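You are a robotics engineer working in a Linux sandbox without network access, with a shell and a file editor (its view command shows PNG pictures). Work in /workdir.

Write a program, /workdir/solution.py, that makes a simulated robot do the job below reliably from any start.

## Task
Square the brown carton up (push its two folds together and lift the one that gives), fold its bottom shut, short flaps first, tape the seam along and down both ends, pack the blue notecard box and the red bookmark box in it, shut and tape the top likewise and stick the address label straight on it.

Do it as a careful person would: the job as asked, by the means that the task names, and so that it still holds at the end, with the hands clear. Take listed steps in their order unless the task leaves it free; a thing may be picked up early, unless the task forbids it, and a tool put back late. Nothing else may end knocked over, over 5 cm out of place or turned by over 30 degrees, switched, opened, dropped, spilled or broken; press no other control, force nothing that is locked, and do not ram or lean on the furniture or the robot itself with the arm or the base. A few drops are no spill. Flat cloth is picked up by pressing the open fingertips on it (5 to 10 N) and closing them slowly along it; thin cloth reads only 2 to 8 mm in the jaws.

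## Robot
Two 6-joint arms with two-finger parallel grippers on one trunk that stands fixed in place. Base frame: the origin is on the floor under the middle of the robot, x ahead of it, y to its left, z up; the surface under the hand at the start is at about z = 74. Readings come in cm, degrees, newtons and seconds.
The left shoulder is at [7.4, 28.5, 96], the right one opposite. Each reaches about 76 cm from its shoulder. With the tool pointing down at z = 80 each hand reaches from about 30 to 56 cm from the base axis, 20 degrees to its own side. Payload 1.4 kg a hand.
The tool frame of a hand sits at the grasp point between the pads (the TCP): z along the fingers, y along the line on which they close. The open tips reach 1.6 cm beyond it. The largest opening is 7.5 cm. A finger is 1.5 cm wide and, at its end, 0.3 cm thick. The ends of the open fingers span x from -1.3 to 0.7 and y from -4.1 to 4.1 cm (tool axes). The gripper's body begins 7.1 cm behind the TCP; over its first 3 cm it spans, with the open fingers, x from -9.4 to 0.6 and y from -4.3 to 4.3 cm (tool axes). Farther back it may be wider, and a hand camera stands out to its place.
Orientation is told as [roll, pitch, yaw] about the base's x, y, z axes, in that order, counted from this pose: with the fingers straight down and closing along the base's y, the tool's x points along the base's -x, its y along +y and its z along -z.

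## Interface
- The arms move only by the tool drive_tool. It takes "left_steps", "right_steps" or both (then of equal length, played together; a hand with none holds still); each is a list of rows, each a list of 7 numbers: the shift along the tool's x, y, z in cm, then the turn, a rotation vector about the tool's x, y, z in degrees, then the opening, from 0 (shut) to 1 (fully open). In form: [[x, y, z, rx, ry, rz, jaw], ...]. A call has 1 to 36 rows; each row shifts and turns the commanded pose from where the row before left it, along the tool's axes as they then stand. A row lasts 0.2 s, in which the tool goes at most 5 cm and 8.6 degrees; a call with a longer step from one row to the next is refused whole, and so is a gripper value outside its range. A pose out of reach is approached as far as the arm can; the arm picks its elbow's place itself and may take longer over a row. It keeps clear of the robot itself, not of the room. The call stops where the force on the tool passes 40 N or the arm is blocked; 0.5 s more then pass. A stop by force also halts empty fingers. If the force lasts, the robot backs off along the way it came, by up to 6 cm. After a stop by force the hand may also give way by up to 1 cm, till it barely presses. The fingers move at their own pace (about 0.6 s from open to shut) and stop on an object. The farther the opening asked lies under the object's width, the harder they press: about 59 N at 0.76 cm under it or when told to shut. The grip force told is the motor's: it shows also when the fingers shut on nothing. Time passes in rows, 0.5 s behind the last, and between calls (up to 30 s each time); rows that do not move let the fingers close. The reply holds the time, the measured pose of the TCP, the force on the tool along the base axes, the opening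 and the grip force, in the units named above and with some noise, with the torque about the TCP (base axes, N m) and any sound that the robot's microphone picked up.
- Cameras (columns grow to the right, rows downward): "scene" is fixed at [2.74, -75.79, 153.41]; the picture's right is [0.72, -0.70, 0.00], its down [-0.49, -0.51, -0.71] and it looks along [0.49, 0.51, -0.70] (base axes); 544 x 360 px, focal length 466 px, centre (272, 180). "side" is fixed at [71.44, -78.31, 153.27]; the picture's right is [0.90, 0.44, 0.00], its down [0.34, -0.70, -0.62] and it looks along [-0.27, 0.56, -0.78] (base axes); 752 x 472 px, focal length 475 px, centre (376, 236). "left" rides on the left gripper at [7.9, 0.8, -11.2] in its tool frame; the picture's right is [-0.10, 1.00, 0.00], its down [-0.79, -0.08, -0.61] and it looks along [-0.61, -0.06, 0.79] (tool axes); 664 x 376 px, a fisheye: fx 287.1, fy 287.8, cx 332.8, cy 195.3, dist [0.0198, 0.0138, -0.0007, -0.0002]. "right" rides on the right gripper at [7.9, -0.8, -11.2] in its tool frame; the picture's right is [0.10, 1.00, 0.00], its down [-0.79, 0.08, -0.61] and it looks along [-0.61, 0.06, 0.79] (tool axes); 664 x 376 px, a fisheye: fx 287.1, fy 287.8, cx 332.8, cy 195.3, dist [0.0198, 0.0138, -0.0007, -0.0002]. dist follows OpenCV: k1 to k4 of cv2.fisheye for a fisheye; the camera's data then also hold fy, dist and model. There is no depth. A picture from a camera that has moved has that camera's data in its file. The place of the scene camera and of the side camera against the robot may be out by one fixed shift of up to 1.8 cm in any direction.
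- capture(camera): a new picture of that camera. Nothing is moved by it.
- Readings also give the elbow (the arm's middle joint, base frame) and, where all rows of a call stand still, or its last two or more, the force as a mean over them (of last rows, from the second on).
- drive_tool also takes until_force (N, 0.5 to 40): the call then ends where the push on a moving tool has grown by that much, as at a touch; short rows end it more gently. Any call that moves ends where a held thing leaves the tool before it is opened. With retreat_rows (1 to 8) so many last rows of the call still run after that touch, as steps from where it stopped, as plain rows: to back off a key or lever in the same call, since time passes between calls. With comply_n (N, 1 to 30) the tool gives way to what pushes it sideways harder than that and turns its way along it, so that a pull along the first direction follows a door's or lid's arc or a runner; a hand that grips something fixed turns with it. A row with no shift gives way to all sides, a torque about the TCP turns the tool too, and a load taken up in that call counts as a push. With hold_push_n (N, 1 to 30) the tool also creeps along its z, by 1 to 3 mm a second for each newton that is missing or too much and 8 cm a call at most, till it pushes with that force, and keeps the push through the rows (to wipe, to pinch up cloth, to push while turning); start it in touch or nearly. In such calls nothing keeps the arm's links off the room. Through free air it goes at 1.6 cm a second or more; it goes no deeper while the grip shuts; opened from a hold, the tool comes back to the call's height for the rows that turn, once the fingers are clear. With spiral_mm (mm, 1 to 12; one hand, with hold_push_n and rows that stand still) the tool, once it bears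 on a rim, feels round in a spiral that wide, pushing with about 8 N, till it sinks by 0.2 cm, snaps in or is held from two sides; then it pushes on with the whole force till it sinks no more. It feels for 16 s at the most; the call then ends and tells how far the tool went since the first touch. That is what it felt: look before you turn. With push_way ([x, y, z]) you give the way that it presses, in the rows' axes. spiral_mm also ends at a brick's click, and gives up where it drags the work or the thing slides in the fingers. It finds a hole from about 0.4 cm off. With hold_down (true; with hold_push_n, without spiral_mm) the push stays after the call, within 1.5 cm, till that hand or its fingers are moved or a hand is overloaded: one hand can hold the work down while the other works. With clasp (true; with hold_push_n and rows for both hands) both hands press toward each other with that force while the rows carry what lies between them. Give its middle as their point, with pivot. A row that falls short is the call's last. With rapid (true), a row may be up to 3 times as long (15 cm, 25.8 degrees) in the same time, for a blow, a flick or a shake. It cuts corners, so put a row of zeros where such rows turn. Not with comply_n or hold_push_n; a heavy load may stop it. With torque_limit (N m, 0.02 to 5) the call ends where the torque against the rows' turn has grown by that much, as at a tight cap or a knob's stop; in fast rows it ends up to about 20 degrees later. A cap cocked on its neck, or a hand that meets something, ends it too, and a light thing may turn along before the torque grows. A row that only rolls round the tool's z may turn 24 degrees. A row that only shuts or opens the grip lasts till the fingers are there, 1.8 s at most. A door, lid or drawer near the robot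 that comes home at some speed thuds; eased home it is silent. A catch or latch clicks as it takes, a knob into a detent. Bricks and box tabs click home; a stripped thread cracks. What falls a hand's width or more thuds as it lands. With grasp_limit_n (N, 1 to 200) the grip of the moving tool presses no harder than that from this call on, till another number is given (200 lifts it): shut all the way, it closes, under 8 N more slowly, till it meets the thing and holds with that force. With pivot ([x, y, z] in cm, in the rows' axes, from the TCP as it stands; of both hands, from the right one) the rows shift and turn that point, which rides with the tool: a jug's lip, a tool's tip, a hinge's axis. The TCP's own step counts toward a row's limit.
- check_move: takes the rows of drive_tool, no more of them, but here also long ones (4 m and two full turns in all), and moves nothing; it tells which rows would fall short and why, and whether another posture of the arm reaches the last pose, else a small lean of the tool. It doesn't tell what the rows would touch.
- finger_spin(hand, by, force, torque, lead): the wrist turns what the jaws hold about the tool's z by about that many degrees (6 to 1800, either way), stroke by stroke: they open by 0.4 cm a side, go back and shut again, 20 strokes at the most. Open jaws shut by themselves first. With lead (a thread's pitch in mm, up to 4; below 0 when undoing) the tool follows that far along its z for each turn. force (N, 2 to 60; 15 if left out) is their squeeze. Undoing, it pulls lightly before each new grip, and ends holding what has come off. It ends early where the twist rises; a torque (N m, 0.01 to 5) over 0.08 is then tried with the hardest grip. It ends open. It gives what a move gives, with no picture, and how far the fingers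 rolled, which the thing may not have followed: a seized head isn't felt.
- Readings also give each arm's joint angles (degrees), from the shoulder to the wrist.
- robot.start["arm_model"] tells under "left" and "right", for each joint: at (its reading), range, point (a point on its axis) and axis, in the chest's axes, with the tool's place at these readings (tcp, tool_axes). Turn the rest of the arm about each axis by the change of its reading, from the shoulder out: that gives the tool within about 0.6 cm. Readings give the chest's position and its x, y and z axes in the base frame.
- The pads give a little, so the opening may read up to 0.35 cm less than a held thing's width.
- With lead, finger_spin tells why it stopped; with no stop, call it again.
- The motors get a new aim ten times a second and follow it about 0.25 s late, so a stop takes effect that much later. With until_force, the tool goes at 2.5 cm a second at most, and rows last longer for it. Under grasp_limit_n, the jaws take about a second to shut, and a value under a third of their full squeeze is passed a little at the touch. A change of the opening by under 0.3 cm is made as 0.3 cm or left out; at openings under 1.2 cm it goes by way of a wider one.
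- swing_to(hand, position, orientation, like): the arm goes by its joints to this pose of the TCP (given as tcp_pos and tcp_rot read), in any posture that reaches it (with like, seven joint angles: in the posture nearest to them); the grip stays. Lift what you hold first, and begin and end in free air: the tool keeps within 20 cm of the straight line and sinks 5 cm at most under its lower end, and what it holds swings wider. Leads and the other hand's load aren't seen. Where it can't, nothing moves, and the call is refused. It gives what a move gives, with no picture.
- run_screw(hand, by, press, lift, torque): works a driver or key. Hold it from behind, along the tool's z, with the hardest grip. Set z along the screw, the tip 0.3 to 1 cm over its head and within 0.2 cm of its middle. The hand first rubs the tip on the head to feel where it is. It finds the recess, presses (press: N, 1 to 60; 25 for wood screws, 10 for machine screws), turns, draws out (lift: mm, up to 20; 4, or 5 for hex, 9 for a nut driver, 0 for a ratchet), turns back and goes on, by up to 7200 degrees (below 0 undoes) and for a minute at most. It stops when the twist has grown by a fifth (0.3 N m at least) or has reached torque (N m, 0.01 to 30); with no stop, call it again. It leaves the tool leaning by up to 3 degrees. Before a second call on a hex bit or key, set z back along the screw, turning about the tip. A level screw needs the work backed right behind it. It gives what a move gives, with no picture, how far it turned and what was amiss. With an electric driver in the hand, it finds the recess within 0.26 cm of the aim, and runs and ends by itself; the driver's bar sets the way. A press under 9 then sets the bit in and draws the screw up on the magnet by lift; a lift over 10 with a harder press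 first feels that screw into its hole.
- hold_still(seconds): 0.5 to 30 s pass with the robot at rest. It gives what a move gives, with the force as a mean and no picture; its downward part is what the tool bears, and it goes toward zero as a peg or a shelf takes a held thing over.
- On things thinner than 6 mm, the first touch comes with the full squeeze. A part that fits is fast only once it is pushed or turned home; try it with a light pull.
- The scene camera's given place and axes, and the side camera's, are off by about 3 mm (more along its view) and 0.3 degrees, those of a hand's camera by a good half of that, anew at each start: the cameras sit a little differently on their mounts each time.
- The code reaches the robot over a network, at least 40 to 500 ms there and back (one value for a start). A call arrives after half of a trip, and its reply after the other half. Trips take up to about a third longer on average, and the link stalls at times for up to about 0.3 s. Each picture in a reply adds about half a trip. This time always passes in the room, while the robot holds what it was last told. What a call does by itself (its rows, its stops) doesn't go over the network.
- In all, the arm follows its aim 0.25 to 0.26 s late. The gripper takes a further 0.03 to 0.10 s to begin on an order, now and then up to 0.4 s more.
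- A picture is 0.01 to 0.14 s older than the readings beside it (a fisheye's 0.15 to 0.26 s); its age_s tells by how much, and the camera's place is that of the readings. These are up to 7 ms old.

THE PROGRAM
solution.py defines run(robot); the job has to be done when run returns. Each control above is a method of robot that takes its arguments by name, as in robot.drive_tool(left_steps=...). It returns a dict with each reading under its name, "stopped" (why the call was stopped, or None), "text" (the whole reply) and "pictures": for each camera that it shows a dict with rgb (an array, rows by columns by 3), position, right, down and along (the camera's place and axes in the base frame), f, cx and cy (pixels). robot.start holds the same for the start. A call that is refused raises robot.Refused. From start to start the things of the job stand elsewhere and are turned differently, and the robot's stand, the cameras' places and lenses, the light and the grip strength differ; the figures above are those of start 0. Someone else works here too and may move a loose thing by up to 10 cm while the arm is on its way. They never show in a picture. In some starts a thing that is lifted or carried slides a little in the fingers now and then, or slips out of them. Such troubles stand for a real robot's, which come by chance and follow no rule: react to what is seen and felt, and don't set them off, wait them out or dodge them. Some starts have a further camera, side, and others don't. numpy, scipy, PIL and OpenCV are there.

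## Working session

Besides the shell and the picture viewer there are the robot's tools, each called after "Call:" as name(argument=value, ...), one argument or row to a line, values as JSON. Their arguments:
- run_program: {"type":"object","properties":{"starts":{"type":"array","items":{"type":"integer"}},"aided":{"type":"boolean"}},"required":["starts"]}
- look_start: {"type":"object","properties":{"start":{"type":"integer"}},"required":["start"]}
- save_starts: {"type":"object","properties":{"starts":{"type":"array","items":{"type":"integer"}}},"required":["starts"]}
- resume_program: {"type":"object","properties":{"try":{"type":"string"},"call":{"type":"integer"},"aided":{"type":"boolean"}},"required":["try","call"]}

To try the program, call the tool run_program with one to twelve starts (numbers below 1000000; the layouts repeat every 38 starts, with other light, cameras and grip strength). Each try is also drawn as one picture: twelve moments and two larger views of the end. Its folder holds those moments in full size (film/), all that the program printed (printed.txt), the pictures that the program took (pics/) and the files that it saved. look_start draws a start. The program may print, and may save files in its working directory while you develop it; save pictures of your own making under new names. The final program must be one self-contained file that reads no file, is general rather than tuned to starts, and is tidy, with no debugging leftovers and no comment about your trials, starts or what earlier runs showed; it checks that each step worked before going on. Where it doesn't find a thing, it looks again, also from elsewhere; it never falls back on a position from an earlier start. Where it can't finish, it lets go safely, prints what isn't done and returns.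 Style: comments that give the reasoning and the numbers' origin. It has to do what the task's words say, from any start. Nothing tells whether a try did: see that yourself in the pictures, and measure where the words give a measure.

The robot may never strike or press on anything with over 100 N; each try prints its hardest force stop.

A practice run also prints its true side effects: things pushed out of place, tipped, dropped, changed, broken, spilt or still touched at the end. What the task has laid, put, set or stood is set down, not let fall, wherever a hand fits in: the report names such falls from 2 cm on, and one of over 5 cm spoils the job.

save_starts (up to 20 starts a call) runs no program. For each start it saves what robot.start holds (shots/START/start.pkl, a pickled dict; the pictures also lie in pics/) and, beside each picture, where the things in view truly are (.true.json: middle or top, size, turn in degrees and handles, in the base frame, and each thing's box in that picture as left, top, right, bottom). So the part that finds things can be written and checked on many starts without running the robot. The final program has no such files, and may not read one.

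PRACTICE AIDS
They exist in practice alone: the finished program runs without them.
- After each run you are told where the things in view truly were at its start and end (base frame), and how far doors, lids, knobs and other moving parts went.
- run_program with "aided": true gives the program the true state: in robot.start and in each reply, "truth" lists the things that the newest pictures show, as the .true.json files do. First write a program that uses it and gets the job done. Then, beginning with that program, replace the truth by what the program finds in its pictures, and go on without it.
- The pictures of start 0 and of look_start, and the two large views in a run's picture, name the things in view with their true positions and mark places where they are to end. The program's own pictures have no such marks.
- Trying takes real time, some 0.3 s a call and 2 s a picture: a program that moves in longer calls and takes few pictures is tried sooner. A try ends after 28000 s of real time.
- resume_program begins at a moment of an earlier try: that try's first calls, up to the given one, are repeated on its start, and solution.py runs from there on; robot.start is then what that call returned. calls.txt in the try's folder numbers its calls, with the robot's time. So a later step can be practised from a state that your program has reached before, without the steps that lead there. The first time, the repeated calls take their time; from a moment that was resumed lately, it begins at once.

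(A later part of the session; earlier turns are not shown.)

```bash
cd /workdir && cat src/60_square.py src/65_flaps.py
```

```text
# ---------------------------------------------------------------- squaring the carton up

def opened(flat, corner):
    """The lying tube at another corner angle, its lower wall where it was."""
    return lying_carton(flat.place + level(flat.yaw) * WIDTH / 2 * (cos(flat.corner) - cos(corner)), flat.yaw, corner)


# Ways to hold the hands at the folds: the slant against the carton's length, and the roll.
AT_FOLDS = {"left": list(product((180, 155, 205), (-90, 90))), "right": list(product((-20, 0, 20), (90, -90)))}


def on_fold(flat, hand, style, corner, push=0.0, lift=2.0):
    """The left fingertips against the left fold; the right fold in the notch of the right ones.

    The right hand pushes along the short wall, which keeps the fold in the notch, and lifts it with
    the 2 N that the four creases take.
    """
    d, lower = level(flat.yaw), flat.walls()[0][3]
    out, onwards = Z * sin(corner) - d * cos(corner), Z * cos(corner) + d * sin(corner)
    force, (slant, roll) = lift * onwards - push * out, style
    if hand == "left":
        return tips_at(lower + d * LENGTH / 2, pointing(flat.yaw + slant, 33, roll), 0,
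                       -d * (force @ d) - (2 + 0.1 * push) * Z)
    tilt = np.interp(corner, (30, 70, 90, 120), (35, 52, 45, 30))
    return tips_at(lower - d * LENGTH / 2 + (WIDTH - 0.1) * out, pointing(flat.yaw + slant, tilt, roll), 0.13, force)


def together(poses):
    """From a list of both hands' aims to each hand's list."""
    return {hand: [pose[hand] for pose in poses] for hand in poses[0]}


def beside_fold(flat, hand, style, height):
    aim = on_fold(flat, hand, style, 0)
    return Aim(aim.place + level(flat.yaw) * (2 if hand == "left" else -2) + height * Z, aim.turn, aim.jaw)


def ease_at_fold(work, flat, hand, style):
    way = [beside_fold(flat, hand, style, height) for height in (0, 5)]
    way += [on_fold(flat, hand, style, corner) for corner in ((45, 90, 115, 140) if hand == "right" else ())]
    return min(work.ease(flat, **{hand: way}), work.over_table(way[0].tip) - 1)


def square_up(work, push):
    arms, flat = work.arms, work.carton
    styles = {hand: choose("square the carton up", AT_FOLDS[hand],
                           lambda style: ease_at_fold(work, flat, hand, style)) for hand in HANDS}

    def ways(steps, hands=HANDS):
        return {hand: [on_fold(flat, hand, styles[hand], *step) for step in steps] for hand in hands}

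    work.travel(**{hand: beside_fold(flat, hand, styles[hand], 5) for hand in HANDS})
    # The tips slide up to the folds on the table, so that they meet both layers.
    arms.move(step=1.5, **{hand: replace(beside_fold(flat, hand, styles[hand], -0.1), force=-2 * Z) for hand in HANDS})
    arms.move(step=0.7, **ways([(0, 2, -2), (0, 12, -2)]))
    # The flat carton buckles at about 14 N, and then takes less and less.
    arms.move(step=0.8, turn=3, **ways([(3, 12, 0), (7, push, 0.5), (15, push, 1), (25, 11, 2), (40, 8, 2),
                                        (55, 6, 2), (70, 5, 2), (90, 5, 1.5)]))
    work.note(opened(flat, 90))
    arms.move(left=beside_fold(flat, "left", styles["left"], 2))
    work.rest("left")
    # The creases spring back by about 50 degrees, so the tube is leant over as far as it goes.
    arms.move(step=0.8, turn=3, **ways([(100, 5, 1.5), (115, 5, 1.5), (128, 4, 1.5), (140, 3, 1.5), (130, 1, 0),
                                        (115, 0, 0), (100, 0, 0)], ["right"]))
    arms.move(right=arms.aim["right"].shifted(5 * Z))
    work.note(opened(flat, 80))


def tipped(place, yaw, angle, corner):
    """The tube with its near end raised from lying (0 degrees) to standing (90)."""
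    d = level(yaw)
    return Carton(place, turned(d * angle) @ np.c_[d, Z, np.cross(d, Z)], corner)


def raising(lying, standing):
    """The carton on its way from lying to standing, 2.5 cm clear of the table."""
    way = []
    for k in np.linspace(0, 1, 7):
        place = lying.place + k * (standing.place - lying.place)
        place[2] = TABLE + 2.5 + (standing.place[2] - TABLE) * sin(90 * k) + (lying.place[2] - TABLE) * cos(90 * k)
        way.append(replace(tipped(place, lying.yaw + k * wrap(standing.yaw - lying.yaw), 90 * k, lying.corner),
                           upper=lying.upper))
    return way


# Ways to pinch a flap for raising: the hand, its slant off the tube's axis, its droop, and how far
# along the flap it goes towards its own side.
PINCHES = [("left", 55, 20, 0), ("left", 55, 35, 5), ("left", 70, 35, 5), ("right", 55, 20, 0)]


def pinching_long(carton, pinch, lying, jaw=0):
    """On the uppermost flap at the near end, from the hand's own side.

    As far as the tube is lying, the fingers droop against the flap, to keep the hand off the trunk.
    That leaves the flap bent out by 8 degrees, which the standing pose allows for.
    """
    (hand, slant, droop, along), (d, n, u) = pinch, carton.turn.T
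    side, droop = d if hand == "left" else -d, 8 + lying * (droop - 8)
    point = carton.walls()[0][2] - (CREASE[2] + FLAP[2] - 2.5) * u + along * side
    return tips_at(point, axes((u * cos(droop) - n * sin(droop)) * cos(slant) - side * sin(slant), side), jaw)


def taking_long(lying, pinch):
    on = pinching_long(lying, pinch, 1, 0.5)
    return [on.shifted(1.5 * Z - 5 * lying.turn[:, 2]), on]


def standing_way(pinch, lying, standing):
    """Aims for: the open fingers off the flap, on it, the raising, setting down, drawing off."""
    poses = raising(lying, standing)
    way = [pinching_long(pose, pinch, k) for pose, k in zip(poses, np.linspace(1, 0, len(poses)))]
    last = way[-1].shifted(-2.6 * Z)
    return [*taking_long(lying, pinch), *way, last, replace(last, jaw=0.5).backed(6)]


def stand_up(work, places):
    """Raise the lying tube by a long flap and stand it at the first of the places that suits."""
    arms, lying = work.arms, work.carton

    def rate(candidate):
        standing, pinch = candidate
        return min(work.ease(without=["carton"], **{pinch[0]: standing_way(pinch, lying, standing)}),
                   *(work.gap_round(pose) + 1.5 for pose in raising(lying, standing)[1:]))

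    standing, pinch = choose("stand the carton up", ((place, pinch) for place in places for pinch in PINCHES), rate)
    hand, (off, on, *way, down, away) = pinch[0], standing_way(pinch, lying, standing)
    work.travel(**{hand: off})
    arms.move(**{hand: on})
    check(0.05 < arms.grip(hand, 0) < 1, "the fingers have missed the flap")
    arms.load[hand] = Load(1.0, (lying.place - on.place) @ on.turn)
    arms.move(turn=5, **{hand: way})
    arms.move(step=1, **{hand: down})
    arms.load[hand] = Load()
    arms.grip(hand, 0.5)
    arms.move(**{hand: away})
    # The lower long wall is now the near one.
    work.note(replace(standing, corner=180 - lying.corner))


def pressing(flat, spots, force=0.0, before=None):
    """Shut fingertips on spots of the flat carton. The table holds it back with 0.4 of their force."""
    aims = {}
    for hand, (spot, turn) in spots.items():
        point = flat.place + flat.turn @ spot
        pull = np.zeros(3) if before is None else point - before.place - before.turn @ spot
        pull = 0.4 * pull / max(np.linalg.norm(pull), 0.3)
        aims[hand] = tips_at(vec(*point[:2], TABLE + 1), turn, 0, force * (pull - Z))
    return aims


def sliding(flat, goal, share=1.0):
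    change = vec(*(goal.place - flat.place)[:2], wrap(goal.yaw - flat.yaw))
    return [flat.slid(k * change) for k in np.linspace(0, share, 7)]


def drags(flat, goal):
    """Ways to drag the carton towards the goal: two hands can turn it, one can only shift it."""
    shifted = laid(flat, *goal.place[:2], flat.yaw)
    single = [(sliding(flat, shifted), {"right": (np.zeros(3), pointing(20, tilt))}) for tilt in (10, 35)]
    double = []
    for share, across, tilt in product((1, 0.6, 0.3), (90, 115, 65, 140), (30, 50)):
        way = sliding(flat, goal, share)
        spot = 9 * level(across) @ way[3].turn
        double.append((way, {"left": (spot, pointing(-50, tilt)), "right": (-spot, pointing(35, 25))}))
    return single + double if abs(wrap(goal.yaw - flat.yaw)) < 8 else double + single


def bring_flat(work):
    """Drag the flat carton to where both hands can square it up and one can then raise it."""
    arms = work.arms

    def ease_at(flat):
        tube, room = opened(flat, 80), min(work.gap_round(flat) + 1.5, work.over_table(flat.place) - 4)
        tests = [(AT_FOLDS[hand], partial(ease_at_fold, work, flat, hand)) for hand in HANDS]
        tests += [(PINCHES, lambda pinch: work.ease(tube, **{pinch[0]: taking_long(tube, pinch)}))]
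        for styles, rate in tests:
            if room > 0:
                room = min(room, roomiest(styles, rate, ample=3)[1])
        return room

    def swept(way):
        # A tight place at the start is no reason to stay there.
        return min(work.gap_round(pose) + 2 + max(0, 1 - work.gap_round(way[0])) for pose in way[1:])

    for _ in range(6):
        flat = work.find(work.carton, work.look_at("right", work.carton.place, 38) + work.picture(*work.eyes.fixed))
        if ease_at(flat) > 1.5:
            return
        spots = sorted(product(work.edge + np.arange(8, 30, 2.5), range(-34, -8, 3), range(60, 125, 10)),
                       key=lambda s: np.linalg.norm([*(s[:2] - flat.place[:2]), 0.3 * wrap(s[2] - flat.yaw)]))
        goal, room = roomiest((laid(flat, *spot) for spot in spots),
                              lambda goal: min(ease_at(goal), swept(sliding(flat, goal)) + 0.5), ample=3)
        if ease_at(flat) > room - 0.8:
            return
        way, spots = choose("drag the carton", drags(flat, goal), lambda drag: min(
            swept(drag[0]), work.ease(flat, **together([pressing(pose, drag[1]) for pose in drag[0]]))))
        work.travel(**{hand: aim.shifted(5 * Z) for hand, aim in pressing(flat, spots).items()})
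        arms.move(step=1.5, **together([pressing(flat, spots, force) for force in (0, 6)]))
        arms.move(step=1, **together([pressing(pose, spots, 6, before) for before, pose in zip(way, way[1:])]))
        arms.move(**{hand: [aim, aim.shifted(6 * Z)] for hand, aim in pressing(way[-1], spots).items()})
        work.note(way[-1])
    raise Failed("the flat carton does not come to where it can be squared up")


# ---------------------------------------------------------------- folding the flaps

# The flaps, with the carton's length pointing to the robot's left.
SHORT, NEAR, FAR = {"left": 0, "right": 1}, 2, 3


def on_flap(carton, k, turn, angle, force=0.0, jaw=0.35, radius=5.3):
    """The flap between the open fingers, the outer one's pad pushing it over."""
    hinge, inward = carton.hinge(k)
    pad = -np.sign(inward @ turn[:, 1]) * jaw * OPENING / 2 * Y
    onwards = inward * cos(angle) - Z * sin(angle)
    point = hinge + radius * (inward * sin(angle) + Z * cos(angle)) - 0.2 * onwards
    return replace(tips_at(point - turn @ pad, turn, jaw, force * onwards), contact=TIP + pad)


def astride(carton, k, turn, radius, jaw):
    hinge, inward = carton.hinge(k)
    return tips_at(hinge + radius * (inward * sin(carton.upper[k]) + Z * cos(carton.upper[k])), turn, jaw)


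# Ways to hold a hand at a short flap: its tilt along the crease and, for reach, its lean inwards.
AT_SHORTS = [(25, 0), (10, 0), (40, 0), (25, 10), (25, 20), (10, 20), (40, 20), (25, 30)]


def short_turn(carton, hand, style, angle=0):
    """The jaws close across the flap. Deep in the carton the fingers lean, to keep off its rim."""
    inward = carton.hinge(SHORT[hand])[1]
    lean = turned(np.cross(inward, Z) * np.interp(angle, (0, 100), (style[1], 20)))
    return lean @ pointing(heading(inward) + (90 if hand == "left" else -90), style[0])


def on_short(carton, hand, style, angle, force=None):
    # A short flap gives at 5.5 N; past 100 degrees less of the push is lost to friction.
    force = np.interp(angle, (60, 100), (5.5, 4.5)) if force is None else force
    return on_flap(carton, SHORT[hand], short_turn(carton, hand, style, angle), angle, force)


def over_short(carton, hand, style, radius=5.2, jaw=0):
    return astride(carton, SHORT[hand], short_turn(carton, hand, style), radius, jaw)


def short_style(work, hand, found, goal):
    """The best way for that hand to take its short flap and fold it at the goal, and the room left."""
    def rate(style):
        way = [over_short(goal, hand, style, 9, 0.7)] + [on_short(goal, hand, style, a) for a in (0, 45, 90, 137)]
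        return min(work.ease(replace(goal, upper=SHUT), **{hand: way}),
                   work.ease(replace(found, upper=SHUT), **{hand: over_short(found, hand, style, 9, 0.7)}) + 1)

    return roomiest(AT_SHORTS, rate)


def flap_angle(work, hand, k):
    """How far the finger that pushes the flap has truly got."""
    tool, (hinge, inward) = work.arms.measured(hand), work.carton.hinge(k)
    out = tool.place + tool.turn @ work.arms.aim[hand].contact - hinge
    return np.degrees(np.arctan2(out @ inward, out[2]))


def take_flaps(work, over, on):
    """Come down astride two flaps and pinch them."""
    work.travel(**over)
    work.arms.move(step=1.5, **{hand: replace(on[hand], jaw=over[hand].jaw) for hand in HANDS})
    work.arms.move(**on)
    work.arms.move(**on)
    check(all(0.05 < work.arms.width(hand) < 1 for hand in HANDS), "the fingers have missed a flap")


def slide_by_flaps(work, goal, pinching):
    """Slide the carton, held by two flaps, to the goal and make it square on the way."""
    found = work.carton
    way = [pinching(replace(pose, corner=corner))
           for pose, corner in zip(sliding(found, goal), np.linspace(found.corner, 90, 7))]
    work.arms.move(step=1, turn=3, **{hand: [aim.shifted(0.3 * Z) for aim in aims] + aims[-1:]
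                                      for hand, aims in together(way).items()})
    return work.note(replace(found, place=goal.place, turn=goal.turn, corner=90))


def fold_shorts(work, goal):
    arms, found = work.arms, work.carton
    styles = {hand: short_style(work, hand, found, goal)[0] for hand in HANDS}

    def pinching(carton, *how):
        return {hand: over_short(carton, hand, styles[hand], *how) for hand in HANDS}

    def folding(steps, hands=HANDS):
        return {hand: [on_short(carton, hand, styles[hand], *step) for step in steps] for hand in hands}

    take_flaps(work, pinching(found, 9, 0.7), pinching(found))
    carton = slide_by_flaps(work, goal, pinching)
    # The short flaps pass between the long ones only while the tube is square. So the jaws open
    # under load, lest it spring back, and the left hand holds on until the right flap is well in.
    held = {hand: replace(arms.aim[hand], force=5.5 * carton.hinge(SHORT[hand])[1]) for hand in HANDS}
    arms.move(step=1, **held)
    first = [[8], [16], [25]]
    arms.move(step=1, **folding(first, ["right"]))
    arms.move(step=1, **folding(first, ["left"]))
    # A flap springs back by 55 degrees, so it has to be folded as far as it goes, to 137.
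    for steps in ([[35], [45], [60], [75], [90]], [[105], [120], (137, 9)]):
        arms.move(step=1, **folding(steps))
        reached = min(flap_angle(work, hand, SHORT[hand]) for hand in HANDS)
        if reached < 75:
            break
    arms.move(**{hand: way + [over_short(carton, hand, styles[hand], 9, 0.35)]
                 for hand, way in folding([(min(reached, angle), 0) for angle in (120, 90, 60)]).items()})
    work.note(replace(carton, upper=vec(82, 82, 0, 0)))
    check(reached > 125, "the short flaps have not gone in")


# Ways to hold the hands at the long flaps, each coming along the creases from its own end:
# the slant against the creases, and the tilt. The left hand pinches its flap, so it must not slant.
AT_LONGS = {"left": [(180, 65), (180, 55), (180, 75)], "right": list(product((-10, -20, -28), (35, 45, 25)))}
HALF_SHUT = 50


def long_turn(carton, style):
    return pointing(carton.yaw + style[0], style[1])


def top_of(carton):
    """The middle of the seam when the upper flaps are shut."""
    return carton.place + (CREASE[2] + CARD / 2) * Z


def bending_far(carton, style, angle, jaw=0):
    """The far flap pinched at its left end and turned about its crease.

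    The crease takes 50 N cm. With 9 N downwards along a line 5.5 cm inside it, the hand gives
    that moment, and the carton neither slides nor tips.
    """
    hinge, inward = carton.hinge(FAR)
    hinge, swing = hinge + 7.8 * level(carton.yaw), turned(np.cross(Z, inward) * angle)
    aim = tips_at(hinge + swing @ (4.8 * Z), swing @ long_turn(carton, style), jaw, -9 * Z * (jaw == 0))
    return replace(aim, contact=(hinge + min(5.5, angle / 3) * inward - aim.place) @ aim.turn)


def far_way(carton, style):
    """The left hand's aims: off its flap and astride it, bending it, drawing off."""
    d, angles = level(carton.yaw), np.linspace(carton.upper[FAR], HALF_SHUT, 7)
    on, last = bending_far(carton, style, angles[0], 0.7), bending_far(carton, style, HALF_SHUT, 0.3)
    bending = [bending_far(carton, style, angle) for angle in angles]
    return [on.shifted(3 * d + 3 * Z), on], bending, [last, last.shifted(5 * d)]


def on_both_shorts(carton):
    """Fully open, the fingers just span the gap between the two short flaps."""
    on = tips_at(top_of(carton) + 1.5 * level(carton.yaw + 90) - 0.9 * Z, pointing(carton.yaw - 90, 25), 1, -2 * Z)
    return [on.backed(10), on.backed(3), on]


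def on_both_longs(carton, style, along, angle, force):
    """One finger on each long flap, so that their sideways pushes cancel."""
    gap = (WIDTH - 2 * 5.4 * sin(angle) + CARD * cos(angle) + 1.5 * abs(sin(style[0]))) / abs(cos(style[0]))
    point = top_of(carton) + along * level(carton.yaw) + 5.4 * cos(angle) * Z
    return tips_at(point, long_turn(carton, style), min(1, gap / OPENING), -force * Z)


def shutting(carton, style, along):
    return [on_both_longs(carton, style, along, angle, 14) for angle in (HALF_SHUT, 60, 70, 80, 90)]


def near_way(carton, style):
    """The right hand's aims: over its flap and outside it, pushing it half shut, shutting both.

    While one finger pushes, the hand is rolled so that the other passes over the far flap's edge.
    """
    d = level(carton.yaw)
    steps = ((-20, 0, 10, 18), (-20, 0, 6.5, 18), (0, 2, 6, 18), (10, 6, 6, 18), (20, 8, 6, 18), (35, 8.5, 5.8, 18),
             (HALF_SHUT, 8.5, 5.5, 12))
    way = [on_flap(carton, NEAR, turned(-roll * d) @ long_turn(carton, style), angle, force, 1, radius).shifted(2 * d)
           for angle, force, radius, roll in steps]
    return way[:2], way[2:], shutting(carton, style, 2 + 3 * sin(style[0]))


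def chain(*parts):
    return [aim for part in parts for aim in (part if isinstance(part, list) else [part])]


def long_style(work, carton, hand):
    way = far_way if hand == "left" else near_way
    return roomiest(AT_LONGS[hand], lambda style: work.ease(replace(carton, upper=SHUT), **{hand: chain(*way(carton, style))}))


def fold_longs(work):
    """Fold the long flaps down once; they then stay about half shut.

    The short flaps stand some 10 degrees proud, and a long flap would wedge on their edges. So
    they are held down until the far flap lies on them.
    """
    arms, carton = work.arms, work.carton
    left, right = (long_style(work, carton, hand)[0] for hand in HANDS)
    (taking, bending, leaving), (over, pushing, pressing) = far_way(carton, left), near_way(carton, right)
    holding = on_both_shorts(carton)
    work.travel(left=taking[0], right=holding[0])
    arms.move(step=1.5, left=taking[1])
    check(0.05 < arms.grip("left", 0) < 1, "the fingers have missed a flap")
    arms.move(step=1.5, right=holding)
    arms.move(step=1, turn=3, left=bending)
    arms.move(right=[holding[0], *over])
    # The left hand takes up the right one's push, or the carton would slide and tip.
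    for aim in pushing:
        arms.move(step=1, right=aim, left=replace(bending[-1], force=bending[-1].force - aim.force * (1, 1, 0)))
    arms.move(step=1, right=replace(pressing[0], force=-10 * Z), left=replace(bending[-1], force=np.zeros(3)))
    for hand, way in (("left", leaving), ("right", pressing)):
        for aim in way:
            arms.move(step=1, **{hand: aim})
    arms.move(step=1, right=[on_both_longs(carton, right, 2, angle, 0) for angle in (90, 60, 40)] + [over[0].shifted(3 * Z)])
    work.note(replace(carton, upper=vec(86, 86, 45, 45)))
```

```bash
cd /workdir && cat src/70_tape.py src/75_turn.py src/77_pack.py src/80_label.py src/90_job.py; cat dev/harness.py; cat x/e.py
```

```text
# ---------------------------------------------------------------- taping

# In the gun's frame: the roller that presses the tape on.
ROLLER, ROLLER_RADIUS = vec(14.25, -5.15, 0), 1.1
# From the carton's middle to the roller's, when it runs on an end wall.
ON_WALL = (LENGTH + CARD) / 2 + ROLLER_RADIUS


def gun_on(carton, along, up, lean):
    """The gun with its roller so far along and above the seam's middle, its handle leaning ahead."""
    d = level(carton.yaw)
    nose, back = -Z * cos(lean) - d * sin(lean), Z * sin(lean) - d * cos(lean)
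    turn = np.c_[nose, back, np.cross(nose, back)]
    return replace(GUN, place=top_of(carton) + along * d + up * Z - turn @ ROLLER, turn=turn)


def rolling(carton, grip, steps):
    """Aims for steps of: along, up, lean, push along, push down."""
    return [grip.aim(gun_on(carton, along, up, lean), 0, ahead * level(carton.yaw) - down * Z, ROLLER)
            for along, up, lean, ahead, down in steps]


AT_THE_WALL = (-ON_WALL, -5, -35)
UP_THE_WALL = ((*AT_THE_WALL, 4, 0), (-ON_WALL, -2.2, -30, 4, 0))
ONTO_THE_TOP = ((-ON_WALL, -1.5, -25, 2, 0), (-ON_WALL, 1.3, -15, 0, -1), (-9.6, 1.3, -5, 0, 0), (-9.6, 1.1, 0, 0, 7),
                (-4, 1.1, 10, 1, 7))
ALONG_THE_TOP = ((2, 1.1, 25, 1, 8), (8, 1.1, 42, 1, 8), (9.4, 1.1, 46, 0, 7))
DOWN_THE_WALL = ((9.4, 1.1, 48, 0, 1), (12.2, 1.1, 48, 0.5, 0), (12.2, -2.4, 48, 0, 1), (ON_WALL, -2.4, 48, -5, 2),
                 (ON_WALL, -4, 48, -5, 2), (ON_WALL, -5.5, 48, -5, 2))
CUTTING = ((ON_WALL, -5.5, 40, -5, 0), (ON_WALL, -5.5, 32, -5, 0), (13.5, -5.5, 25, -3, 0), (16, -4, 25, 0, 0))
TAPE_RUN = ((-16, -5, -35, 0, 0),) + UP_THE_WALL + ONTO_THE_TOP + ALONG_THE_TOP + DOWN_THE_WALL + CUTTING


def steadying(carton, hold, force=0.0):
    """The shut left fingers on the far flap, clear of the tape, against the gun's push on the last wall."""
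    along, towards, tilt, roll = hold
    return tips_at(top_of(carton) + carton.turn @ vec(along, -5.3, 0.1), pointing(towards, tilt, roll), 0, -force * Z)


HOLDS = list(product((2, -2, 5), (-90, -105), (72, 60), (-45, 0, -80)))
ACROSS_SEAM = (180, 50)


def hold_for(work, carton):
    """The best way for the left hand to steady the carton while the gun passes, and the room left."""
    way = rolling(carton, TAPING, ALONG_THE_TOP + DOWN_THE_WALL + CUTTING)
    return roomiest(HOLDS, lambda hold: work.ease(replace(carton, upper=SHUT), without=[GUN.name], right=way,
                                                  loads={"right": TAPING.load(GUN)}, left=steadying(carton, hold)), 3.5)


def roll_on(work, grip, steps, holding):
    """Take the gun through the steps while the left hand takes up its push. Returns what was heard."""
    arms, d = work.arms, level(work.carton.yaw)
    arms.heard = ""
    # One call a step: the arms then catch up with their aims, and the roller cuts no corners.
    for aim in rolling(work.carton, grip, steps):
        arms.move(step=1, turn=4, right=aim, left=replace(holding, force=holding.force - 0.5 * (aim.force @ d) * d))
    return arms.heard


def follow_wall(work, grip):
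    """The push may have slid the carton along; the roller shows where its wall now is."""
    carton, gun = work.carton, grip.held(GUN, work.arms.measured("right"))
    d = level(carton.yaw)
    work.note(replace(carton, place=carton.place + ((gun.place + gun.turn @ ROLLER - carton.place) @ d + ON_WALL) * d))


def lay_tape(work, grip):
    """Lay one strip from end wall to end wall. Tape that sticks and unwinds is heard to rip."""
    arms, hold = work.arms, hold_for(work, work.carton)[0]
    open_on, pressing = on_both_longs(work.carton, ACROSS_SEAM, 4, 35, 0), shutting(work.carton, ACROSS_SEAM, 4)
    work.travel(GUN.name, left=open_on.shifted(5 * Z))
    arms.move(step=1, left=[open_on, *pressing])
    work.note(replace(work.carton, upper=SHUT))
    for push in (5, 7):
        heard = roll_on(work, grip, [(*AT_THE_WALL, force, 0) for force in (1, push)], pressing[-1])
        follow_wall(work, grip)
        if "rip" in heard:
            break
    heard += roll_on(work, grip, UP_THE_WALL, pressing[-1])
    follow_wall(work, grip)
    stuck = ["rip" in heard]
    heard = roll_on(work, grip, ONTO_THE_TOP, pressing[-1])
    # From here on the tape holds the flaps down, and the left hand makes way for the gun.
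    arms.move(left=[replace(pressing[-1], force=np.zeros(3)), pressing[-1].backed(6)])
    beside, steady = steadying(work.carton, hold), steadying(work.carton, hold, 13)
    work.travel(GUN.name, left=beside.shifted(4 * Z))
    arms.move(step=1, left=[beside, steady])
    for steps in (ALONG_THE_TOP, DOWN_THE_WALL):
        heard += roll_on(work, grip, steps, steady)
        stuck += ["rip" in arms.heard and "snap" not in heard]
    cut = "snap" in roll_on(work, grip, CUTTING, steady)
    if not cut:
        # A free length of 10 cm tears off at the blade.
        roll_on(work, grip, [(15, 7, 25, 0, 0)], steady)
    arms.move(left=[beside, beside.shifted(5 * Z)])
    work.rest("left")
    return all(stuck)


def tape_seam(work):
    arms = work.arms
    grip = pick(work, "right", GUN.name, lambda gun: TAPING)
    parked = work.things[GUN.name]
    arms.move(step=1, right=grip.aim(parked).shifted(4 * Z))
    work.travel(GUN.name, right=rolling(work.carton, grip, TAPE_RUN)[0])
    taped = lay_tape(work, seated(work, "right", GUN, grip))
    work.travel(GUN.name, right=grip.aim(parked).shifted(5 * Z))
    put(work, "right", parked, seated(work, "right", GUN, grip))
    check(taped, "the tape has not stuck from end to end")


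# ---------------------------------------------------------------- turning the carton over

# Ways to set a hand against an end wall: its slant off the wall's normal, the side that it comes
# from (0: the shut end, 90: the near long wall), and its roll.
CLASPS = list(product((40, 50, 30), (60, 75, 45), (90, 270)))
# The wrists follow the tipping carton only this far. The table then turns it on between the pads.
FOLLOWED = 60


def clasping(carton, hand, style, force=0.0, off=0.0):
    """Only the pads have much friction, so the open jaws straddle the corner and one pad's edge presses."""
    (slant, around, roll), (d, n, u) = style, carton.turn.T
    around += max(0, np.degrees(np.arccos(min(1, u[2]))) - FOLLOWED)
    out, whence = d if hand == "left" else -d, u * cos(around) + n * sin(around)
    turn = axes(-out * cos(slant) - whence * sin(slant), whence) @ turned(Z * roll)
    pad = -np.sign(whence @ turn[:, 1]) * OPENING / 2 * Y
    point = carton.place + 4 * n + out * ((LENGTH + CARD) / 2 + off)
    return replace(tips_at(point - turn @ pad, turn, 1, -force * out), contact=TIP + pad)


def clasp_style(work, hand, poses):
    def rate(style):
        way = [clasping(pose, hand, style) for pose in poses]
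        ends = [clasping(pose, hand, style, off=2.5) for pose in (poses[0], poses[-1])]
        return min(work.ease(without=["carton"], **{hand: way + ends}), work.ease(poses[0], **{hand: way[0]}))

    return roomiest(CLASPS, rate)


def room_to_clasp(work, poses):
    room = min(work.gap_round(pose) + 1.5 + max(0, 1 - work.gap_round(poses[0])) for pose in poses[1:])
    for hand in HANDS[::-1]:
        if room > -1:
            room = min(room, clasp_style(work, hand, poses)[1])
    return room


def clasp(work, poses):
    """Take the carton between both hands through the poses."""
    arms, styles = work.arms, {hand: clasp_style(work, hand, poses)[0] for hand in HANDS}

    def both(carton, *how):
        return {hand: clasping(carton, hand, styles[hand], *how) for hand in HANDS}

    work.travel(**both(poses[0], 0, 2.5))
    # It weighs 1 N; 8 N gives friction to spare and leaves the walls flat.
    arms.move(step=1, **together([both(poses[0], force) for force in (0, 8)]))
    arms.move(step=1, turn=3, **together([both(pose, 8) for pose in poses]))
    arms.move(step=1, **together([both(poses[-1]), both(poses[-1], 0, 2.5)]))
    work.note(poses[-1])


def laying(standing):
    """The carton on its way from standing on its open flaps to lying with them towards the robot.

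    It is turned in the air, set on the far flap's edge, and laid over that edge.
    """
    way = [standing]
    for angle, away, clear in ((0, 0, 1.5), (15, 0, 1.5), (30, -1, 1.5), (45, -2, 1.5), (FOLLOWED, -3, 0.5),
                               (70, -1, 0), (80, 1, 0), (90, 3, -0.2)):
        pose = tipped(standing.place + away * level(standing.yaw - 90), standing.yaw, angle - 90, 90)
        way.append(replace(pose, upper=SHUT,
                           place=pose.place + (TABLE + clear - np.concatenate(replace(pose, upper=SHUT).parts())[:, 2].min()) * Z))
    return way


def lay_down(work):
    """Slide the carton to where both hands can tip it over and one can then raise it, and tip it."""
    def rate(spot):
        standing = laid(work.carton, *spot)
        way = laying(standing)
        room = min(work.over_table(standing.box().corners()) + 2, room_to_clasp(work, way))
        if room > -1:
            room = min(room, room_to_clasp(work, sliding(work.carton, standing)),
                       roomiest(PINCHES, lambda pinch: work.ease(way[-1], **{pinch[0]: taking_long(way[-1], pinch)}))[1])
        return room

    spots = sorted(product(work.edge + np.arange(9, 28, 3), range(-22, 0, 4), (95, 85, 105)),
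                   key=lambda spot: np.linalg.norm(spot[:2] - work.carton.place[:2]))
    standing = laid(work.carton, *choose("tip the carton over", spots, rate))
    clasp(work, sliding(work.carton, standing))
    standing = work.inspect((2, 2, 4, 2))
    clasp(work, laying(standing))


# ---------------------------------------------------------------- packing

def lowering(carton, thing):
    """The left hand's aims from above the flaps to the thing's place beside a long wall.

    From its body to its camera the hand is 19.8 cm long, with 20.6 between the short flaps. So the
    body goes in first, and moves up to its flap before the camera follows. High up, the fingers
    tilt away from the shoulder for reach; low down, they lean out to keep the body off the wall.
    """
    (d, n, _), (width, _, height) = carton.turn.T, thing.size
    side, away = n if thing.name == GOODS[0].name else -n, level(heading(carton.place - BELIEVED["left"].place))
    # The floor is two layers of card.
    place = vec(*carton.place[:2], TABLE + 2 * CARD + height + 0.4)
    return [Aim(place + up * Z + along * d + share * (5.8 - width / 2) * side,
                turned(np.cross(tilt * away + 8 * share * side, Z)) @ axes(-Z, d), 0)
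            for up, along, share, tilt in ((21, 0, 0, 25), (12, 1, 0, 15), (7, 1.2, 0.3, 5), (4.5, 1.2, 0.5, 0),
                                           (2.8, -0.8, 1, 0), (0, -0.8, 1, 0))]


def room_to_pack(work, carton):
    return min(work.ease(without=["carton"], left=lowering(carton, thing)) for thing in GOODS)


def pack(work, name):
    arms = work.arms
    grip = pick(work, "left", name, lambda thing: choose(
        f"take the {name}", box_grips(thing, [0]), partial(ease_of_grip, work, "left", thing)))
    thing, way = work.things[name], lowering(work.carton, work.things[name])
    arms.move(step=1, left=grip.aim(thing).shifted(5 * Z))
    work.travel(name, left=way[0])
    arms.move(step=1.2, left=way)
    check(arms.measured("left").place[2] < way[-1].place[2] + 1, f"the {name} does not go down into the carton")
    arms.load["left"] = Load()
    jaw = (grip.width + 0.8) / OPENING
    arms.grip("left", jaw, grasp_limit_n=200)
    arms.move(step=1.5, left=[replace(aim, jaw=jaw) for aim in way[::-1]])
    del work.things[name]


# ---------------------------------------------------------------- the label

# Ways to pinch the label's end: the fingers' slant in its plane, and the roll.
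AT_LABEL = list(product((0, -25, -50, -70, 25), (90, -90)))
# The label sticks 2.3 cm out of its feeder; the fingertips take this much of that.
BITE = 1.4


def on_label(end, towards, pitch, style, jaw=0):
    """Fingers above and below the label's end, which points towards a heading and dips by the pitch."""
    dip = turned(pitch * level(towards + 90))
    return tips_at(end + dip @ level(towards) * BITE, dip @ pointing(towards + style[0], 90, style[1]), jaw)


def peeling(label, style, pitch):
    """Aims for: before the label, astride it, and peeling it up off the feeder."""
    towards = wrap(label.yaw + 90, 180)
    end, on = label.place - label.size[1] / 2 * level(towards), level(towards)
    astride = on_label(end + BITE * sin(pitch) * Z, towards, pitch, style, 0.4)
    lifted = [on_label(end + up * Z + ahead * on, towards, 35, style) for up, ahead in ((3, 0.5), (7, 2), (12, 2))]
    return [astride.shifted(-4 * level(towards + style[0])), astride], lifted


def sticking(carton, style, pitch, up=0.0):
    """The label's held end over its place on the near flap, as the leaflet shows it."""
    end = top_of(carton) + carton.turn @ vec(LABEL.size[1] / 2, 3.4, up)
    return on_label(end, carton.yaw + 180, pitch, style)


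# ---------------------------------------------------------------- the job

def square(work):
    for push in (17, 24):
        bring_flat(work)
        square_up(work, push)
        if work.inspect((1, 1, 4, 12)).corner > 65:
            return
    raise Failed("the carton does not stay open")


def room_to_close(work, carton, enough):
    """The least room that folding and taping would leave there; the tests end once it is too little."""
    shut, gun = replace(carton, upper=SHUT), {"right": TAPING.load(GUN)}
    tests = (lambda: 2 * work.over_table(carton.box().corners()) + 2,
             lambda: work.gap_round(carton, GUN.name),
             lambda: short_style(work, "left", carton, carton)[1],
             lambda: work.ease(shut, without=[GUN.name], loads=gun, right=rolling(carton, TAPING, TAPE_RUN)),
             lambda: long_style(work, carton, "right")[1] + 0.5,
             lambda: long_style(work, carton, "left")[1],
             lambda: short_style(work, "right", carton, carton)[1],
             lambda: hold_for(work, carton)[1] - 1.5)
    room = np.inf
    for test in tests:
        room = min(room, test())
        if room < enough:
            break
    return room


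def closing_places(work, on_flaps):
    """Places for the standing carton at which it can be folded and taped, the best first."""
    spots = sorted(product(work.edge + np.arange(9, 30, 2), range(-26, -3, 2), (128, 122, 134)),
                   key=lambda s: np.linalg.norm((vec(s) - (42 if on_flaps else 45, -14, 128)) * (1, 1, 0.3)))
    for enough in (2, 1, 0):
        cartons = (standing_carton(spot[:2], spot[2], on_flaps) for spot in spots)
        yield from (carton for carton in cartons if room_to_close(work, carton, enough) > enough)
# ================= dev harness (never part of the final program) =================
import sys,os,glob,pickle,copy,dataclasses,time
sys.path.insert(0,'/workdir/dev')
import lib
np.set_printoptions(precision=2,suppress=True,linewidth=170)
LIVE=os.getcwd().startswith('/workdir/runs')
def freeze(o):
    if dataclasses.is_dataclass(o) or isinstance(o,View): return ('__dc__',type(o).__name__,freeze(vars(o)))
    if isinstance(o,dict): return {k:freeze(v) for k,v in o.items()}
    if isinstance(o,(list,tuple)): return type(o)(freeze(v) for v in o)
    return o
def thaw(o):
    if isinstance(o,tuple) and len(o)==3 and isinstance(o[0],str) and o[0]=='__dc__':
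        c=globals()[o[1]]; x=c.__new__(c); x.__dict__.update(thaw(o[2])); return x
    if isinstance(o,dict): return {k:thaw(v) for k,v in o.items()}
    if isinstance(o,(list,tuple)): return type(o)(thaw(v) for v in o)
    return o
def state(w):
    cut=lambda o,*k:{n:v for n,v in vars(o).items() if n not in k}
    return freeze((cut(w,'robot','arms','eyes'),cut(w.arms,'robot','reply','random'),cut(w.eyes,'robot','arms')))
class Spy:
    def __init__(s,robot):
        s.robot=robot; s.start=robot.start; s.Refused=robot.Refused; s.T={}; s.work=None; s.r=robot.start; s.n=0; s.off=np.zeros(3); s.note(robot.start)
    def note(s,r):
        for t in r.get('truth',[]) or []: s.T[t['name']]=t
        if 't' in r: s.r=r
        if LIVE and s.work:
            with open('states.pkl','ab') as f: pickle.dump((s.n,{k:v for k,v in s.r.items() if k not in('pictures','text','truth')},s.T,s.off,state(s.work)),f)
        if r.get('stopped'): print(f'   #{s.n} STOP',r['stopped'])
        if LIVE and r.get('heard'): print(f'   #{s.n} HEARD',r['heard'])
        for k in r:
            if 'reach' in k or 'short' in k: print(f'   #{s.n} SHORT',k,r[k])
        return r
    def __getattr__(s,n):
        def call(**kw): r=getattr(s.robot,n)(**kw); s.n+=1; return s.note(r)
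        return call
def states(run,start='*'):
    o={}
    with open(glob.glob(f'/workdir/runs/{run:03d}_start{start}')[0]+'/states.pkl','rb') as f:
        while True:
            try: x=pickle.load(f); o[x[0]]=x
            except EOFError: return o
def begin(robot,run=None,call=None,start='*'):
    global S,ARMS,W
    if LIVE: sys.stdout=open('log.txt','w',buffering=1)
    S=Spy(robot)
    if run is None: W=Work(S)
    else:
        S.n,r,T,S.off,stt=states(run,start)[call]; S.T={**T,**S.T}
        if not LIVE: robot.resume(r,thaw(stt)[1]['command']); S.start=S.r=robot.start
        W=Work.__new__(Work); W.robot=S; W.arms=Arms(S); W.eyes=Eyes.__new__(Eyes); W.eyes.robot,W.eyes.arms=S,W.arms
        for o,d in zip((W,W.arms,W.eyes),thaw(stt)): o.__dict__.update(d)
    S.work=W; ARMS=W.arms
    take=W.eyes.take
    def keep(c):
        v=take(c)
        if LIVE and W.table is not None:
            os.makedirs('views',exist_ok=True); d={k:x for k,x in vars(v).items() if k!='rgb'}; d['hidden']=np.packbits(v.hidden); d['rgb']=cv2.imencode('.png',v.rgb)[1]
            pickle.dump(d,open(f'views/{S.n:04d}_{c}.pkl','wb'))
        return v
    Eyes.take_=getattr(Eyes,'take_',Eyes.take); take=lambda c:Eyes.take_(W.eyes,c); Eyes.take=lambda s,c:keep(c)
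    return W
def mark(tag):
    S.note({}); print(f"== {tag}: call {S.n} t={S.r['t']:.0f} cpu={time.process_time():.0f}")
def cap(*cs):
    if not LIVE: return
    return [W.eyes.take(c) for c in cs if c in HANDS or c in W.eyes.fixed]
def f1(v): return '['+' '.join(f'{x:.1f}' for x in v)+']'
NAMES={'tape gun':'red tape gun','label':'address label'}
def offset():
    S.off=np.mean([W.things[n].place-S.T[NAMES.get(n,n)]['centre'] for n in(GUN.name,GOODS[0].name,GOODS[1].name) if NAMES.get(n,n) in S.T] or [np.zeros(3)],axis=0)*(1,1,0); print('offset',f1(S.off))
def tr(n):
    t=S.T.get(NAMES.get(n,n)); k=W.things[n]
    if t: print('  ',n,'believed',f1(k.place),f'{k.yaw:.0f}','true',f1(vec(t['centre'])+S.off),t.get('yaw'),'tilt',t.get('tilt'))
def tframe():
    """truth: centre, long axis d (right->left wall), n (front->back), u (bottom->top)"""
    g=lambda n:vec(S.T['brown carton '+n]['centre'])+S.off
    L,R=g('left wall'),g('right wall'); c=(L+R)/2
    return c,unit(L-R),unit(g('back wall')-c),-unit(S.T['brown carton back wall']['axis'])
def ang(n): return S.T['brown carton '+n]['now']
def st(tag='',hands=HANDS,carton=True):
    o=f'#{S.n} {tag}'
    if carton and 'brown carton right wall' in S.T and 'brown carton left wall' in S.T and 'brown carton back wall' in S.T:
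        c,d,n,u=tframe(); g=lambda n:f"{S.T.get('brown carton '+n,{}).get('now',np.nan):.0f}"
        o+=f" c{f1(c)} hd{heading(d):.0f} dz{d[2]:.2f} th{np.degrees(np.arctan2(-u[2],u@np.cross(d,Z))):.0f} sh{g('left wall')} B:"+','.join(g(w+' bottom flap') for w in('left','right','front','back'))+' T:'+','.join(g(w+' top flap') for w in('left','right','front','back'))
    for h in([hands] if isinstance(hands,str) else hands):
        m=ARMS.measured(h)
        o+=f" {h[0].upper()} e{f1(m.tip-ARMS.aim[h].tip)} F{f1(push(h))} w{S.r[h+'_grip_width']:.1f}"
    print(o)
def bel():
    k=W.carton; print('   believed',f1(k.place),f'hd{k.yaw:.0f} corner{k.corner:.0f}',k.upper.round(),k.lower.round())
def push(h):
    """force that the tool exerts at its tip, from how far the joints trail the command"""
    m,c=ARMS.reading(h),ARMS.command[h]; q=joints_for(BELIEVED[h],m.place,m.turn); P=Posture(BELIEVED[h],q)
    tau=(joints_for(BELIEVED[h],c.place,c.turn)-q)*STIFFNESS
    J=vec([P.torques(e,m.place+m.turn@ARMS.aim[h].contact) for e in np.eye(3)]).T; w=1/vec(100,100,100,30,30,30)
    return np.linalg.lstsq(J*w[:,None],tau*w,rcond=None)[0]
def trace(hands=HANDS):
    """log the state after every call of Arms.move"""
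    Arms.move_=getattr(Arms,'move_',Arms.move)
    def move(s,*a,**k):
        r=Arms.move_(s,*a,**k)
        if hands and sys._getframe(1).f_code.co_name!='travel': st(sys._getframe(1).f_code.co_name[:8],[h for h in hands if h in k])
        return r
    Arms.move=move
def tapes(): print('  ',[{k:v for k,v in t.items() if k!='box'} for n,t in S.T.items() if 'tape' in n and n!='red tape gun'])
def why(w,*T,loads=None,without=(),**ways):
    """what limits Work.ease"""
    a=w.arms; o=[]; B=[]; touched=[t.name for t in T]+list(without)
    names=['trunk','mast','wallx','wally']+[n for n in w.things if n not in touched]; boxes=list(TRUNK)+w.boxes('table',*touched)
    near=[('table',w.table)]+[(t.name,t.box()) for t in T]
    for h,way in ways.items():
        way=way if isinstance(way,list) else [way]; q=vec([a.joints(h,x) for x in way]); s=np.minimum(q-LOWEST,HIGHEST-q); i,j=np.unravel_index(s.argmin(),s.shape); o.append((s.min()/4,f'{h[0]}J{j+1}={q[i,j]:.0f}@{i}'))
        c,r=a.balls(h,q,max(x.jaw or 0 for x in way),(loads or {}).get(h)); B.append((c,r))
        for n,b in zip(names,boxes):
            g=b.distance(c)-r
            if n in('trunk','mast'): g[:,:2]=99
            i,j=np.unravel_index(g.argmin(),g.shape); o.append((g.min(),f'{h[0]}b{j}-{n[:7]}@{i}'))
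        for n,b in near:
            g=b.distance(c[:,:ABOVE_FINGERS])-r[:ABOVE_FINGERS]+2; i,j=np.unravel_index(g.argmin(),g.shape); o.append((g.min(),f'{h[0]}b{j}~{n[:7]}@{i}'))
    if len(B)==2: g=gap_between(*B); o.append((g.min(),f'twin@{g.argmin()}'))
    return ' '.join(f'{t}:{v:.1f}' for v,t in sorted(o)[:2])
def gun():
    """true roller against the true carton: along, across, up, lean"""
    t=S.T.get('red tape gun')
    if not LIVE or not t or 'brown carton right wall' not in S.T: return
    k=TAPING.held(GUN,ARMS.measured('right')); c,d,n,u=tframe(); d=d*np.sign(d@level(W.carton.yaw)); F=np.c_[d,np.cross(Z,d),Z]; r=k.place+k.turn@ROLLER
    print('      roller',f1((r-c-4.97*Z)@F),f'lean{np.degrees(np.arctan2(-k.turn[:,0]@d,-k.turn[2,0])):.0f}','gun true-believed',f1((vec(t['centre'])+S.off-k.place)@F))
def s2(tag=''):
    if not LIVE: return
    c,d,n,u=tframe(); print(f'#{S.n}',tag,f'c{f1(c)} hd{heading(d):.0f} dz{d[2]*21:.1f} th{np.degrees(np.arctan2(-u[2],u@np.cross(d,Z))):.0f}')
def lb(tag=''):
    t=S.T['address label']; m=ARMS.measured('left'); print(f'#{S.n}',tag,f1(vec(t['centre'])+S.off),t['yaw'],t['tilt'],t['foot_top_z'],'tip',f1(m.tip),'w',S.r['left_grip_width'],'F',f1(push('left')))
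def run(robot):
    w=begin(robot,82,471,8); A=w.arms; c=w.carton; lab=w.things['label']; print(f1(lab.place),lab.yaw); lb()
    style,p=(-50,90),35
    (off,on),up=peeling(lab,style,p); print(why(w,w.things[FEEDER.name],lab,left=[off,on,*up]))
    w.rest('right'); w.travel(left=off); A.move(step=1,left=on); lb('astride'); cap('side','left')
    A.grip('left',0); lb('shut'); cap('side','left')
    for u in up: A.move(step=1,left=u); lb('up'); cap('side')
    del w.things['label']
    w.travel(left=sticking(c,style,35,12)); lb('over'); cap('side','left','scene'); mark('over')
    w.look_at('right',sticking(c,style,35,9).tip+4*level(c.yaw+180),25); lb('seen'); mark('seen')
    for u in (8,6,4,3): A.move(step=1,left=sticking(c,style,35,u)); lb(u); cap('side','right')
```

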